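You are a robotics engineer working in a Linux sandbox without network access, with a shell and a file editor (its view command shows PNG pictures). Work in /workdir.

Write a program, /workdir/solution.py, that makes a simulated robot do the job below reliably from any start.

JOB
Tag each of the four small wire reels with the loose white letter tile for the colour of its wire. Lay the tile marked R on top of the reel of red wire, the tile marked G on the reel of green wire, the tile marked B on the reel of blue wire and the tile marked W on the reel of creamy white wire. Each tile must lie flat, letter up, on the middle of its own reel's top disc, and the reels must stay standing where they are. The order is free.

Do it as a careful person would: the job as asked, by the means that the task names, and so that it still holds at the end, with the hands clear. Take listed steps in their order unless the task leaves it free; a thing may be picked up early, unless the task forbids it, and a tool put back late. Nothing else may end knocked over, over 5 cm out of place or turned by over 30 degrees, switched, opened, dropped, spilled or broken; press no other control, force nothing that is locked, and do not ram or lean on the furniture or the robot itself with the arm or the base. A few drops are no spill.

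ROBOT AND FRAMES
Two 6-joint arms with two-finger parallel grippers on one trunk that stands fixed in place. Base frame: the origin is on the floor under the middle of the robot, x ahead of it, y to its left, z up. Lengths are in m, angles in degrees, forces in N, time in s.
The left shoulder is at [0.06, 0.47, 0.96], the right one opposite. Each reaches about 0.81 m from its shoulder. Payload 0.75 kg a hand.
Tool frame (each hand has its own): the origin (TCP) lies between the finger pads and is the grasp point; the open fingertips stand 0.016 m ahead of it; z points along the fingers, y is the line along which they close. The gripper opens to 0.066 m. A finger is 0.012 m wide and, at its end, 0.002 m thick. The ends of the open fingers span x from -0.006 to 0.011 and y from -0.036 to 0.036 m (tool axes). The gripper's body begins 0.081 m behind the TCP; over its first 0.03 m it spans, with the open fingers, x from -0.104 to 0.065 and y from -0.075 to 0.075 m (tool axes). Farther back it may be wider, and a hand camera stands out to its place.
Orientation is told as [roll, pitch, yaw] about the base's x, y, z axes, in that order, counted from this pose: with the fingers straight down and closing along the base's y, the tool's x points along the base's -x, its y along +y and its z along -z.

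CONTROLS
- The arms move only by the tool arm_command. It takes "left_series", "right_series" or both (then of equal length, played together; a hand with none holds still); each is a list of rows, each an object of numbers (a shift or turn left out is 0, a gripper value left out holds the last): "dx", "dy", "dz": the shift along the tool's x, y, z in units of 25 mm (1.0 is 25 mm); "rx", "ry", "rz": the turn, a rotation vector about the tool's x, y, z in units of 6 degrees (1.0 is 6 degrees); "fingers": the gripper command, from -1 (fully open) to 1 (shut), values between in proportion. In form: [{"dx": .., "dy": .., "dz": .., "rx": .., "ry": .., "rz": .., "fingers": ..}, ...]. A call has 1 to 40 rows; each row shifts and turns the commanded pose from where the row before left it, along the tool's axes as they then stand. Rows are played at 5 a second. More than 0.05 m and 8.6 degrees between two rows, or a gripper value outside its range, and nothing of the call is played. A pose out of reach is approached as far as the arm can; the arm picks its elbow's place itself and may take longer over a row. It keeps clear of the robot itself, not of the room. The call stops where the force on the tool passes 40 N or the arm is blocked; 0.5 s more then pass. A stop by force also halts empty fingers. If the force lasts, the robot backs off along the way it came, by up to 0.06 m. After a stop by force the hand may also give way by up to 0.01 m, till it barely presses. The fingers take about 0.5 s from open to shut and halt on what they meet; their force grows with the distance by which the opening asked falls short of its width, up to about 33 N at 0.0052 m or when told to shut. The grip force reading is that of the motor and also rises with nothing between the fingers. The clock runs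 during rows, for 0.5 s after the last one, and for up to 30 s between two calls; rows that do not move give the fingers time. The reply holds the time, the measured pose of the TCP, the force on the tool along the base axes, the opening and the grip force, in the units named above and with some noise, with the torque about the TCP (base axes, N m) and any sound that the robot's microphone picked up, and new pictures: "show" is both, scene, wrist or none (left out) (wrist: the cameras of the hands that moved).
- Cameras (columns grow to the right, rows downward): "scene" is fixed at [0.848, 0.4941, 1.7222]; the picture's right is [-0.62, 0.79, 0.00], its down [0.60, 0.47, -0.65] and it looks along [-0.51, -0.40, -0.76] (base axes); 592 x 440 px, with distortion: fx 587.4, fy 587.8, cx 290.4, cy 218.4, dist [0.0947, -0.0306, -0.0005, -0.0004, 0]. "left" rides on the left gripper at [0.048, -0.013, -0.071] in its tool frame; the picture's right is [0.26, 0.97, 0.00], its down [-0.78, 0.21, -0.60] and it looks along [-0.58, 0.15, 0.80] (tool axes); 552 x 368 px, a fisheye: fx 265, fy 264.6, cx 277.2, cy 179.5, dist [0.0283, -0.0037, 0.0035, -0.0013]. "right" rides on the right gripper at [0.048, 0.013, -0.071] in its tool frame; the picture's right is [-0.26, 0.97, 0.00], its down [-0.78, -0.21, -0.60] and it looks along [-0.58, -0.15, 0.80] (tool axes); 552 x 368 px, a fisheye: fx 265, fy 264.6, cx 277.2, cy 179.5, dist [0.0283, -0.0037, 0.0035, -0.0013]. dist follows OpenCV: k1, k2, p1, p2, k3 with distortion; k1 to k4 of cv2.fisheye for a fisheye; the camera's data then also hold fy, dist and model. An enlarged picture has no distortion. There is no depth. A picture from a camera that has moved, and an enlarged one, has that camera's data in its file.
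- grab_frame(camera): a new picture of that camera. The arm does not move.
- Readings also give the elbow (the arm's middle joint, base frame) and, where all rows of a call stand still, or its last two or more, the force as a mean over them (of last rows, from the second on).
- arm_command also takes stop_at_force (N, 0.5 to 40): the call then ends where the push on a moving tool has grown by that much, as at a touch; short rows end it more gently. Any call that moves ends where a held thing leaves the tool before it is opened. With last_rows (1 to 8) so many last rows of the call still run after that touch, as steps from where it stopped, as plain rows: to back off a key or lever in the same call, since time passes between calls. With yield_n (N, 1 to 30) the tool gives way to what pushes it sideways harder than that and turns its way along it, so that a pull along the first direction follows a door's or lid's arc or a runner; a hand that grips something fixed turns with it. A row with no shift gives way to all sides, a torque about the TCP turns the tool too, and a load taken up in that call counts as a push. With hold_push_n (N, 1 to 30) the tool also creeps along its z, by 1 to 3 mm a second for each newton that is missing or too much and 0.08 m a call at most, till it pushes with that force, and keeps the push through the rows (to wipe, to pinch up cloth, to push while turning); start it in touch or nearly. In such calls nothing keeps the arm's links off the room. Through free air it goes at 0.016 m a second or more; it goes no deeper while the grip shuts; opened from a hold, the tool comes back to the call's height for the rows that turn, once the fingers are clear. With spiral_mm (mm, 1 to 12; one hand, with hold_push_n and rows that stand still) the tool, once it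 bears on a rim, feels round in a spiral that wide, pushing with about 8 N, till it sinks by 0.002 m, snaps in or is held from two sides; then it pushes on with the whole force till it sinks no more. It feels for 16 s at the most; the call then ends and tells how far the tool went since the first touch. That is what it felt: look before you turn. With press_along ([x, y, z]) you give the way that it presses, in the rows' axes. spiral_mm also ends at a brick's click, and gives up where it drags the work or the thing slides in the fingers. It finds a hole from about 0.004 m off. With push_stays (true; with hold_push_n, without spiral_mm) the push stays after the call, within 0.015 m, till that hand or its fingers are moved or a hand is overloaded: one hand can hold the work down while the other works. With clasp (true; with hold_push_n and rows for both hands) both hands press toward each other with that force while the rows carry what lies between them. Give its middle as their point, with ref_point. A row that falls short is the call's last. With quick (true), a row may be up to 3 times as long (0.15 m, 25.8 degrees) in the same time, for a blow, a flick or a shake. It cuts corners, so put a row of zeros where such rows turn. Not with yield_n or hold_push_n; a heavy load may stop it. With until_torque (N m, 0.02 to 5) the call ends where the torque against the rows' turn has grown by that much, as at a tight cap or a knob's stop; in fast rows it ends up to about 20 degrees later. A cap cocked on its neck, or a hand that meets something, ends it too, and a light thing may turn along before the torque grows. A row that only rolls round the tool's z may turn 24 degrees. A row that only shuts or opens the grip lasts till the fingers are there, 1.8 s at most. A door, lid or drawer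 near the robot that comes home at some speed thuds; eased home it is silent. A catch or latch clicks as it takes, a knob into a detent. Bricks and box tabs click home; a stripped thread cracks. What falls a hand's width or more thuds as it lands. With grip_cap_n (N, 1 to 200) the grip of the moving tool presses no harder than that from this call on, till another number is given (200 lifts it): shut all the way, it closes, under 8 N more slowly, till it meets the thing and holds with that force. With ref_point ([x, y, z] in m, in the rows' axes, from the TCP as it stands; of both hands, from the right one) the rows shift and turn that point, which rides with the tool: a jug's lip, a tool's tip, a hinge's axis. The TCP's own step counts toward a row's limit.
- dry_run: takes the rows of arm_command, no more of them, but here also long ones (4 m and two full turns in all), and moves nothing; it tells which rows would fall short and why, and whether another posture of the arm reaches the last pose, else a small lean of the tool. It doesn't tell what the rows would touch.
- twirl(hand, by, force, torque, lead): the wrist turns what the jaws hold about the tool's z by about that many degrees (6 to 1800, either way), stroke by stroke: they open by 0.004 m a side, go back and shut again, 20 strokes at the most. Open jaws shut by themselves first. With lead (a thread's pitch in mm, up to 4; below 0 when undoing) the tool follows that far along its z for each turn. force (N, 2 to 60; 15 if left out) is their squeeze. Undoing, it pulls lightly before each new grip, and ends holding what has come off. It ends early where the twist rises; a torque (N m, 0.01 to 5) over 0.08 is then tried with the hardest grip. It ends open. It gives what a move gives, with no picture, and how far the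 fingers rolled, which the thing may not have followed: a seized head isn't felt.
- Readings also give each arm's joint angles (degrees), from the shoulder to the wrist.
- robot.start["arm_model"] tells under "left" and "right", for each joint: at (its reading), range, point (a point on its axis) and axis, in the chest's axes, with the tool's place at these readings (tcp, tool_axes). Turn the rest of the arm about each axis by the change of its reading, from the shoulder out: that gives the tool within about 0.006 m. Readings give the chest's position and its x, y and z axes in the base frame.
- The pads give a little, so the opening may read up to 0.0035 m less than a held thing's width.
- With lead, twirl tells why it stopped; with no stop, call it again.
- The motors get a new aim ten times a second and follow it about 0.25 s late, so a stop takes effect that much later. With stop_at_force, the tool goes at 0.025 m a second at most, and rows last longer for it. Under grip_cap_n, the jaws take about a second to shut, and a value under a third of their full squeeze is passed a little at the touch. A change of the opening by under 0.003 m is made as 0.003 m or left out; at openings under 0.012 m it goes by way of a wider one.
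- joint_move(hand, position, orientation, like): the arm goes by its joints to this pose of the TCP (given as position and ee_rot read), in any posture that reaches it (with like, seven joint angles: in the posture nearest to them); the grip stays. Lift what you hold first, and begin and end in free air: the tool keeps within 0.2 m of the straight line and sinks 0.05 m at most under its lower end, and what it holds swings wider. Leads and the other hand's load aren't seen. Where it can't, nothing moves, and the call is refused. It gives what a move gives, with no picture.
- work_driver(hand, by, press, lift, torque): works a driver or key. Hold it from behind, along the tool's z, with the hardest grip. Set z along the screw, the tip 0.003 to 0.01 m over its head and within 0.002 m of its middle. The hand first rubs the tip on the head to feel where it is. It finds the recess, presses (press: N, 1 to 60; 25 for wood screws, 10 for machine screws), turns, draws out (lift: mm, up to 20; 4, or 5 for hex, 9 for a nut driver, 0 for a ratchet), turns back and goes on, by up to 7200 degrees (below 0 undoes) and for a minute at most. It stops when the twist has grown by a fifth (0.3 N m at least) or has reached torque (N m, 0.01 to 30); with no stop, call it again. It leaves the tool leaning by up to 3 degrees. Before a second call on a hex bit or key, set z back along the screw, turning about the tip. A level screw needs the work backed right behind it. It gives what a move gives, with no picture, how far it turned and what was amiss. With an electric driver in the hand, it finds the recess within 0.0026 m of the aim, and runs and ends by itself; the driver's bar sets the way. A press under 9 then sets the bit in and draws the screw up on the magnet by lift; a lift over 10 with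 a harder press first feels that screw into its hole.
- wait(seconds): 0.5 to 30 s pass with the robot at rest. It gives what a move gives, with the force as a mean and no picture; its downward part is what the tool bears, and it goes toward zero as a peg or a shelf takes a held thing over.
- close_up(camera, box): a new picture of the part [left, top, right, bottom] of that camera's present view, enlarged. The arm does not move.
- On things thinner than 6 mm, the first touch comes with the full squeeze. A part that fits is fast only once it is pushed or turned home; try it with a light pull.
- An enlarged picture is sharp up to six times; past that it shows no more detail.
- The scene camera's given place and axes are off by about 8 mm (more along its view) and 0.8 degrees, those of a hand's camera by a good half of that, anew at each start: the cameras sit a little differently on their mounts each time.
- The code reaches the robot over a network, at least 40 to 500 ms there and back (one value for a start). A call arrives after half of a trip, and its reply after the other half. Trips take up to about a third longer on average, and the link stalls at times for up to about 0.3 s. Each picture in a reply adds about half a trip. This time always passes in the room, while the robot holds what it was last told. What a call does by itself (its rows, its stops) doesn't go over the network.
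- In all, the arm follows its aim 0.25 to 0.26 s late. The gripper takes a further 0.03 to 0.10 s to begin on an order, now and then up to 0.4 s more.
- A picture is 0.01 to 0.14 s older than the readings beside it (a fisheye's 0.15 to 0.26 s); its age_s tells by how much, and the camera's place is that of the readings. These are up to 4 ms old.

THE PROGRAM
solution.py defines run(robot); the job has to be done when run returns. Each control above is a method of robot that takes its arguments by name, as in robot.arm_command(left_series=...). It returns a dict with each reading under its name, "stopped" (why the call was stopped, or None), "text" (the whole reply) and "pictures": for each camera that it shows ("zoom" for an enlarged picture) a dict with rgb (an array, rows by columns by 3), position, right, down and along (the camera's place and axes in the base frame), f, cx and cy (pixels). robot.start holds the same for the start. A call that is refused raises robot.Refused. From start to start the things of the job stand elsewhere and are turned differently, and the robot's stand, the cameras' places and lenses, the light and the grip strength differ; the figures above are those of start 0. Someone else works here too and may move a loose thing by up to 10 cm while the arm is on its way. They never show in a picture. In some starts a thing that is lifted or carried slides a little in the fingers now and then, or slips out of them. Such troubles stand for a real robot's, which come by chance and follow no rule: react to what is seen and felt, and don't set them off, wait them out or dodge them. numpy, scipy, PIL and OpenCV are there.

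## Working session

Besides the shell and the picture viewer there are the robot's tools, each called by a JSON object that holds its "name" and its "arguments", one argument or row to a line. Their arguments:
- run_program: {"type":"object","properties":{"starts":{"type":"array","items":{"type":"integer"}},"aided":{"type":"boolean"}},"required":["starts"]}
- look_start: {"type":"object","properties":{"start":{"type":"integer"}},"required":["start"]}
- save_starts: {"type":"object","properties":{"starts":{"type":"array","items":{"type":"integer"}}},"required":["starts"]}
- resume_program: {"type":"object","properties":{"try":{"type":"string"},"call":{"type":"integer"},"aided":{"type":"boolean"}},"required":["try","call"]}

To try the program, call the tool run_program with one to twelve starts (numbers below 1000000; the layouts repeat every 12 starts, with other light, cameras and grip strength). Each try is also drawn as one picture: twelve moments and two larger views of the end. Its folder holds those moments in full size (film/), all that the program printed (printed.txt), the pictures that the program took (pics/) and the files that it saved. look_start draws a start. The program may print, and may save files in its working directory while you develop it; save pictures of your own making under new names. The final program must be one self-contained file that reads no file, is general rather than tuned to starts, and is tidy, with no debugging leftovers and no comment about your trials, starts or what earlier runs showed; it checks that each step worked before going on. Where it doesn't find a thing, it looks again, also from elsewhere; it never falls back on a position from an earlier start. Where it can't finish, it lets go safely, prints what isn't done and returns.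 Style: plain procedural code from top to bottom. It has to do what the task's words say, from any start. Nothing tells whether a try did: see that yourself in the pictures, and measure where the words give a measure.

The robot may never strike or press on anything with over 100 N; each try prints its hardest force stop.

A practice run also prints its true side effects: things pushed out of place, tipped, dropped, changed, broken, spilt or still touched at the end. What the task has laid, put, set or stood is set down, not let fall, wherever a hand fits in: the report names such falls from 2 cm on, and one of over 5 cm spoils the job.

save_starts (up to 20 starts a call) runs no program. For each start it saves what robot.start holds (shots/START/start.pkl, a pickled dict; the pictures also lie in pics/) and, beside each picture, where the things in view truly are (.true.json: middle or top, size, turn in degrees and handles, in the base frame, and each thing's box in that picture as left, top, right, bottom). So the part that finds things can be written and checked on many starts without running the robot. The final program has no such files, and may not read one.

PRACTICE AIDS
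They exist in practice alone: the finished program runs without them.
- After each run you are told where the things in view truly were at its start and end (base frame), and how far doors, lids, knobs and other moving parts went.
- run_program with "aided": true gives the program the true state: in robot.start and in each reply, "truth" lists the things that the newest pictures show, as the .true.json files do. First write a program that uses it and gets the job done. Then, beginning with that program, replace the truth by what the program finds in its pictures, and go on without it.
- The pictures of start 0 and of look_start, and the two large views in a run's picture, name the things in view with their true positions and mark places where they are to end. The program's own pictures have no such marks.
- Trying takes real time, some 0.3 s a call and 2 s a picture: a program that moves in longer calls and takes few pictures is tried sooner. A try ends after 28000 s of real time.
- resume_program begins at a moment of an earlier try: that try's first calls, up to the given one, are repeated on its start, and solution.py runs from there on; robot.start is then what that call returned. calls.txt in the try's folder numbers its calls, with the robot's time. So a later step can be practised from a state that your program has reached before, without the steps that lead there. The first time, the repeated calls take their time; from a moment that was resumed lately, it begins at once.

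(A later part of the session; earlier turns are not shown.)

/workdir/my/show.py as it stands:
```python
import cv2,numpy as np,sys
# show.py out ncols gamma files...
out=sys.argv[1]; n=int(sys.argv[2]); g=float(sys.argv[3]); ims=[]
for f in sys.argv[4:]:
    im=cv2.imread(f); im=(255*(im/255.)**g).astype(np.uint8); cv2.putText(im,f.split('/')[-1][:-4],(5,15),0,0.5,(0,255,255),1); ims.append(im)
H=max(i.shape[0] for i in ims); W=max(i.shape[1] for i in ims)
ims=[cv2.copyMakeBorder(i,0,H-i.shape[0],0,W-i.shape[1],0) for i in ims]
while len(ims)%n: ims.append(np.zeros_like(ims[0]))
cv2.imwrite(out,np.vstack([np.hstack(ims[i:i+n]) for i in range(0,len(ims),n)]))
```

{"name": "run_program", "arguments": {
  "starts": [0,4,9,10],
  "aided": true
}}

```text
start 0: the program ran to its end; ended at 34 s after 17 calls; force stops 0; side effects: none; picture: runs/006_start0/film.png
truly, at the start (base frame, m): letter tile middle [0.38, -0.12, 0.721], turned -90.0 degrees; wire reel middle [0.38, -0.204, 0.741], turned 177.0 degrees; letter tile middle [0.375, 0.01, 0.721], turned -90.0 degrees; wire reel middle [0.392, -0.047, 0.741], turned -167.0 degrees; letter tile middle [0.375, 0.065, 0.721], turned -90.0 degrees; wire reel middle [0.41, 0.12, 0.741], turned -90.0 degrees; letter tile middle [0.389, 0.184, 0.721], turned 134.0 degrees; wire reel middle [0.375, 0.281, 0.741], turned -98.0 degrees; piano middle d key middle [0.549, -0.103, 0.819], turned to -0.0 degrees (shut 0.0, open 3.0); piano middle c key middle [0.547, -0.077, 0.819], turned to -0.0 degrees (shut 0.0, open 3.0); piano middle e key middle [0.547, -0.128, 0.819], turned to -0.0 degrees (shut 0.0, open 3.0); piano small b key middle [0.546, -0.058, 0.819], turned to -0.0 degrees (shut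 0.0, open 3.0); piano middle f key middle [0.546, -0.147, 0.819], turned to -0.0 degrees (shut 0.0, open 3.0); piano small a key middle [0.547, -0.033, 0.819], turned to -0.0 degrees (shut 0.0, open 3.0); piano middle g key middle [0.547, -0.172, 0.819], turned to -0.0 degrees (shut 0.0, open 3.0); piano small g key middle [0.547, -0.008, 0.819], turned to -0.0 degrees (shut 0.0, open 3.0)
truly, at the end (base frame, m): letter tile middle [0.38, -0.12, 0.721], turned -90.0 degrees; wire reel middle [0.38, -0.204, 0.741], turned 177.0 degrees; letter tile middle [0.375, 0.01, 0.721], turned -90.0 degrees; wire reel middle [0.392, -0.047, 0.741], turned -167.0 degrees; letter tile middle [0.375, 0.065, 0.721], turned -90.0 degrees; wire reel middle [0.41, 0.12, 0.741], turned -90.0 degrees; letter tile middle [0.389, 0.184, 0.721], turned 134.0 degrees; wire reel middle [0.375, 0.281, 0.741], turned -98.0 degrees; piano middle e key middle [0.547, -0.128, 0.819], turned to -0.0 degrees (shut 0.0, open 3.0); piano middle d key middle [0.549, -0.103, 0.819], turned to -0.0 degrees (shut 0.0, open 3.0); piano middle f key middle [0.546, -0.147, 0.819], turned to -0.0 degrees (shut 0.0, open 3.0); piano middle c key middle [0.547, -0.077, 0.819], turned to -0.0 degrees (shut 0.0, open 3.0); piano small b key middle [0.546, -0.058, 0.819], turned to -0.0 degrees (shut 0.0, open 3.0); letter tile middle [0.431, -0.303, 0.758], turned -90.0 degrees; piano middle g key middle [0.547, -0.172, 0.819], turned to -0.0 degrees (shut 0.0, open 3.0); piano small a key middle [0.547, -0.033, 0.819], turned to -0.0 degrees (shut 0.0, open 3.0)
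truly, parts that move: piano middle d key turns from 0 (shut) to 3 (open) degrees: -0 at the start, -0 to -0 on the way, -0 at the end; piano middle c key turns from 0 (shut) to 3 (open) degrees: -0 at the start, -0 to -0 on the way, -0 at the end; piano middle e key turns from 0 (shut) to 3 (open) degrees: -0 at the start, -0 to -0 on the way, -0 at the end; piano small b key turns from 0 (shut) to 3 (open) degrees: -0 at the start, -0 to -0 on the way, -0 at the end; piano middle f key turns from 0 (shut) to 3 (open) degrees: -0 at the start, -0 to -0 on the way, -0 at the end; piano small a key turns from 0 (shut) to 3 (open) degrees: -0 at the start, -0 to -0 on the way, -0 at the end; piano middle g key turns from 0 (shut) to 3 (open) degrees: -0 at the start, -0 to -0 on the way, -0 at the end; piano small g key turns from 0 (shut) to 3 (open) degrees: -0 at the start, -0 to -0 on the way, -0 at the end

start 4: the program ran to its end; ended at 34 s after 17 calls; force stops 0; side effects: none; picture: runs/006_start4/film.png
truly, at the start (base frame, m): letter tile middle [0.33, -0.12, 0.721], turned -90.0 degrees; wire reel middle [0.371, -0.188, 0.741], turned -165.0 degrees; letter tile middle [0.325, 0.01, 0.721], turned -90.0 degrees; wire reel middle [0.347, -0.047, 0.741], turned 74.0 degrees; letter tile middle [0.325, 0.065, 0.721], turned -90.0 degrees; wire reel middle [0.319, 0.123, 0.741], turned 88.0 degrees; letter tile middle [0.338, 0.221, 0.721], turned -114.0 degrees; wire reel middle [0.335, 0.303, 0.741], turned 93.0 degrees; piano contra a key middle [0.497, 0.297, 0.819], turned to -0.0 degrees (shut 0.0, open 3.0); piano contra b key middle [0.496, 0.272, 0.819], turned to -0.0 degrees (shut 0.0, open 3.0); piano contra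 g key middle [0.497, 0.322, 0.819], turned to -0.0 degrees (shut 0.0, open 3.0); piano contra a sharp key middle [0.533, 0.282, 0.827], turned to -0.0 degrees (shut 0.0, open 3.0); piano contra g sharp key middle [0.533, 0.309, 0.827], turned to -0.0 degrees (shut 0.0, open 3.0); piano great c key middle [0.497, 0.253, 0.819], turned to -0.0 degrees (shut 0.0, open 3.0); piano contra f sharp key middle [0.533, 0.336, 0.827], turned to -0.0 degrees (shut 0.0, open 3.0); piano contra f key middle [0.496, 0.347, 0.819], turned to -0.0 degrees (shut 0.0, open 3.0)
truly, at the end (base frame, m): letter tile middle [0.33, -0.12, 0.721], turned -90.0 degrees; wire reel middle [0.371, -0.188, 0.741], turned -165.0 degrees; letter tile middle [0.325, 0.01, 0.721], turned -90.0 degrees; wire reel middle [0.347, -0.047, 0.741], turned 74.0 degrees; letter tile middle [0.325, 0.065, 0.721], turned -90.0 degrees; wire reel middle [0.319, 0.123, 0.741], turned 88.0 degrees; letter tile middle [0.338, 0.221, 0.721], turned -114.0 degrees; wire reel middle [0.335, 0.303, 0.741], turned 93.0 degrees; piano middle c key middle [0.497, -0.077, 0.819], turned to -0.0 degrees (shut 0.0, open 3.0); piano middle d key middle [0.499, -0.102, 0.819], turned to -0.0 degrees (shut 0.0, open 3.0); piano middle e key middle [0.497, -0.128, 0.819], turned to -0.0 degrees (shut 0.0, open 3.0); piano small b key middle [0.496, -0.058, 0.819], turned to -0.0 degrees (shut 0.0, open 3.0); piano middle f key middle [0.496, -0.147, 0.819], turned to -0.0 degrees (shut 0.0, open 3.0); piano small a key middle [0.497, -0.033, 0.819], turned to -0.0 degrees (shut 0.0, open 3.0); piano middle g key middle [0.497, -0.172, 0.819], turned to -0.0 degrees (shut 0.0, open 3.0); letter tile middle [0.382, -0.303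, 0.758], turned -90.0 degrees
truly, parts that move: piano contra a key turns from 0 (shut) to 3 (open) degrees: -0 at the start, -0 to -0 on the way, -0 at the end; piano contra b key turns from 0 (shut) to 3 (open) degrees: -0 at the start, -0 to -0 on the way, -0 at the end; piano contra g key turns from 0 (shut) to 3 (open) degrees: -0 at the start, -0 to -0 on the way, -0 at the end; piano contra a sharp key turns from 0 (shut) to 3 (open) degrees: -0 at the start, -0 to -0 on the way, -0 at the end; piano contra g sharp key turns from 0 (shut) to 3 (open) degrees: -0 at the start, -0 to -0 on the way, -0 at the end; piano great c key turns from 0 (shut) to 3 (open) degrees: -0 at the start, -0 to -0 on the way, -0 at the end; piano contra f sharp key turns from 0 (shut) to 3 (open) degrees: -0 at the start, -0 to -0 on the way, -0 at the end; piano contra f key turns from 0 (shut) to 3 (open) degrees: -0 at the start, -0 to -0 on the way, -0 at the end

start 9: the program ran to its end; ended at 32 s after 17 calls; force stops 0; side effects: none; picture: runs/006_start9/film.png
truly, at the start (base frame, m): letter tile middle [0.443, -0.077, 0.721], turned 73.0 degrees; wire reel middle [0.429, -0.178, 0.741], turned -175.0 degrees; letter tile middle [0.425, 0.06, 0.721], turned -90.0 degrees; wire reel middle [0.474, -0.002, 0.741], turned 56.0 degrees; letter tile middle [0.446, 0.097, 0.721], turned -90.0 degrees; wire reel middle [0.46, 0.17, 0.742], turned -90.0 degrees; letter tile middle [0.438, 0.233, 0.721], turned 56.0 degrees; wire reel middle [0.466, 0.329, 0.741], turned 120.0 degrees; piano contra a key middle [0.597, 0.347, 0.819], turned to -0.0 degrees (shut 0.0, open 3.0); piano contra g key middle [0.597, 0.372, 0.819], turned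 to -0.0 degrees (shut 0.0, open 3.0); piano contra b key middle [0.596, 0.321, 0.819], turned to -0.0 degrees (shut 0.0, open 3.0); piano contra f key middle [0.596, 0.397, 0.819], turned to -0.0 degrees (shut 0.0, open 3.0); piano great c key middle [0.597, 0.303, 0.819], turned to -0.0 degrees (shut 0.0, open 3.0); piano contra e key middle [0.597, 0.416, 0.819], turned to -0.0 degrees (shut 0.0, open 3.0); piano great d key middle [0.599, 0.277, 0.819], turned to -0.0 degrees (shut 0.0, open 3.0); letter tile middle [0.481, -0.253, 0.897], turned -90.0 degrees
truly, at the end (base frame, m): letter tile middle [0.443, -0.077, 0.721], turned 73.0 degrees; wire reel middle [0.429, -0.178, 0.741], turned -175.0 degrees; letter tile middle [0.425, 0.06, 0.721], turned -90.0 degrees; wire reel middle [0.474, -0.002, 0.741], turned 56.0 degrees; letter tile middle [0.446, 0.097, 0.721], turned -90.0 degrees; wire reel middle [0.46, 0.17, 0.742], turned -90.0 degrees; letter tile middle [0.438, 0.233, 0.721], turned 56.0 degrees; wire reel middle [0.466, 0.329, 0.741], turned 120.0 degrees; letter tile middle [0.481, -0.253, 0.758], turned -90.0 degrees; letter tile middle [0.481, -0.253, 0.828], turned -90.0 degrees; letter tile middle [0.481, -0.253, 0.897], turned -90.0 degrees; letter tile middle [0.481, -0.287, 0.758], turned -90.0 degrees; letter tile middle [0.481, -0.287, 0.828], turned -90.0 degrees; piano middle f key middle [0.596, -0.097, 0.819], turned to -0.0 degrees (shut 0.0, open 3.0); piano middle g key middle [0.597, -0.122, 0.819], turned to -0.0 degrees (shut 0.0, open 3.0); piano middle e key middle [0.597, -0.078, 0.819], turned to -0.0 degrees (shut 0.0, open 3.0)
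truly, parts that move: piano contra a key turns from 0 (shut) to 3 (open) degrees: -0 at the start, -0 to -0 on the way, -0 at the end; piano contra g key turns from 0 (shut) to 3 (open) degrees: -0 at the start, -0 to -0 on the way, -0 at the end; piano contra b key turns from 0 (shut) to 3 (open) degrees: -0 at the start, -0 to -0 on the way, -0 at the end; piano contra f key turns from 0 (shut) to 3 (open) degrees: -0 at the start, -0 to -0 on the way, -0 at the end; piano great c key turns from 0 (shut) to 3 (open) degrees: -0 at the start, -0 to -0 on the way, -0 at the end; piano contra e key turns from 0 (shut) to 3 (open) degrees: -0 at the start, -0 to -0 on the way, -0 at the end; piano great d key turns from 0 (shut) to 3 (open) degrees: -0 at the start, -0 to -0 on the way, -0 at the end; piano contra d key turns from 0 (shut) to 3 (open) degrees: -0 at the start, -0 to -0 on the way, -0 at the end

start 10: the program ran to its end; ended at 38 s after 17 calls; force stops 0; side effects: none; picture: runs/006_start10/film.png
truly, at the start (base frame, m): letter tile middle [0.368, -0.126, 0.721], turned 90.0 degrees; wire reel middle [0.429, -0.221, 0.741], turned 6.0 degrees; letter tile middle [0.375, 0.01, 0.721], turned -90.0 degrees; wire reel middle [0.391, -0.062, 0.741], turned -58.0 degrees; letter tile middle [0.375, 0.065, 0.721], turned -90.0 degrees; wire reel middle [0.41, 0.12, 0.741], turned -90.0 degrees; letter tile middle [0.437, 0.223, 0.721], turned 68.0 degrees; wire reel middle [0.375, 0.314, 0.741], turned -63.0 degrees; piano great e key middle [0.547, 0.201, 0.819], turned to -0.0 degrees (shut 0.0, open 3.0); piano great f key middle [0.546, 0.182, 0.819], turned to -0.0 degrees (shut 0.0, open 3.0); piano great d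 key middle [0.549, 0.227, 0.819], turned to -0.0 degrees (shut 0.0, open 3.0); piano great c key middle [0.547, 0.253, 0.819], turned to -0.0 degrees (shut 0.0, open 3.0); piano great g key middle [0.547, 0.157, 0.819], turned to -0.0 degrees (shut 0.0, open 3.0); piano contra b key middle [0.546, 0.271, 0.819], turned to -0.0 degrees (shut 0.0, open 3.0); piano great a key middle [0.547, 0.132, 0.819], turned to -0.0 degrees (shut 0.0, open 3.0); piano contra a key middle [0.547, 0.297, 0.819], turned to -0.0 degrees (shut 0.0, open 3.0)
truly, at the end (base frame, m): letter tile middle [0.368, -0.126, 0.721], turned 90.0 degrees; wire reel middle [0.429, -0.221, 0.741], turned 6.0 degrees; letter tile middle [0.375, 0.01, 0.721], turned -90.0 degrees; wire reel middle [0.391, -0.062, 0.741], turned -58.0 degrees; letter tile middle [0.375, 0.065, 0.721], turned -90.0 degrees; wire reel middle [0.41, 0.12, 0.741], turned -90.0 degrees; letter tile middle [0.437, 0.223, 0.721], turned 68.0 degrees; wire reel middle [0.375, 0.314, 0.741], turned -63.0 degrees; piano middle d key middle [0.549, -0.103, 0.819], turned to -0.0 degrees (shut 0.0, open 3.0); piano middle e key middle [0.547, -0.128, 0.819], turned to -0.0 degrees (shut 0.0, open 3.0); piano middle c key middle [0.547, -0.077, 0.819], turned to -0.0 degrees (shut 0.0, open 3.0); piano middle f key middle [0.546, -0.147, 0.819], turned to -0.0 degrees (shut 0.0, open 3.0); piano small b key middle [0.546, -0.058, 0.819], turned to -0.0 degrees (shut 0.0, open 3.0); piano middle g key middle [0.547, -0.172, 0.819], turned to -0.0 degrees (shut 0.0, open 3.0); piano small a key middle [0.547, -0.033, 0.819], turned to -0.0 degrees (shut 0.0, open 3.0); letter tile middle [0.431, -0.303, 0.758], turned -90.0 degrees
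truly, parts that move: piano great e key turns from 0 (shut) to 3 (open) degrees: -0 at the start, -0 to -0 on the way, -0 at the end; piano great f key turns from 0 (shut) to 3 (open) degrees: -0 at the start, -0 to -0 on the way, -0 at the end; piano great d key turns from 0 (shut) to 3 (open) degrees: -0 at the start, -0 to -0 on the way, -0 at the end; piano great c key turns from 0 (shut) to 3 (open) degrees: -0 at the start, -0 to -0 on the way, -0 at the end; piano great g key turns from 0 (shut) to 3 (open) degrees: -0 at the start, -0 to -0 on the way, -0 at the end; piano contra b key turns from 0 (shut) to 3 (open) degrees: -0 at the start, -0 to -0 on the way, -0 at the end; piano great a key turns from 0 (shut) to 3 (open) degrees: -0 at the start, -0 to -0 on the way, -0 at the end; piano contra a key turns from 0 (shut) to 3 (open) degrees: -0 at the start, -0 to -0 on the way, -0 at the end
```

```bash
cd /workdir; f(){ ls runs/006_start$1/pics/*.png | grep -v 000_ | sed -n "$2p"; }; python3 my/show.py my/v.png 3 0.8 $(f 0 1) $(f 0 3) $(f 0 6) $(f 9 10) $(f 9 12) $(f 9 8) $(f 9 7) $(f 4 7) $(f 10 15)
```

```text
(no output)
```

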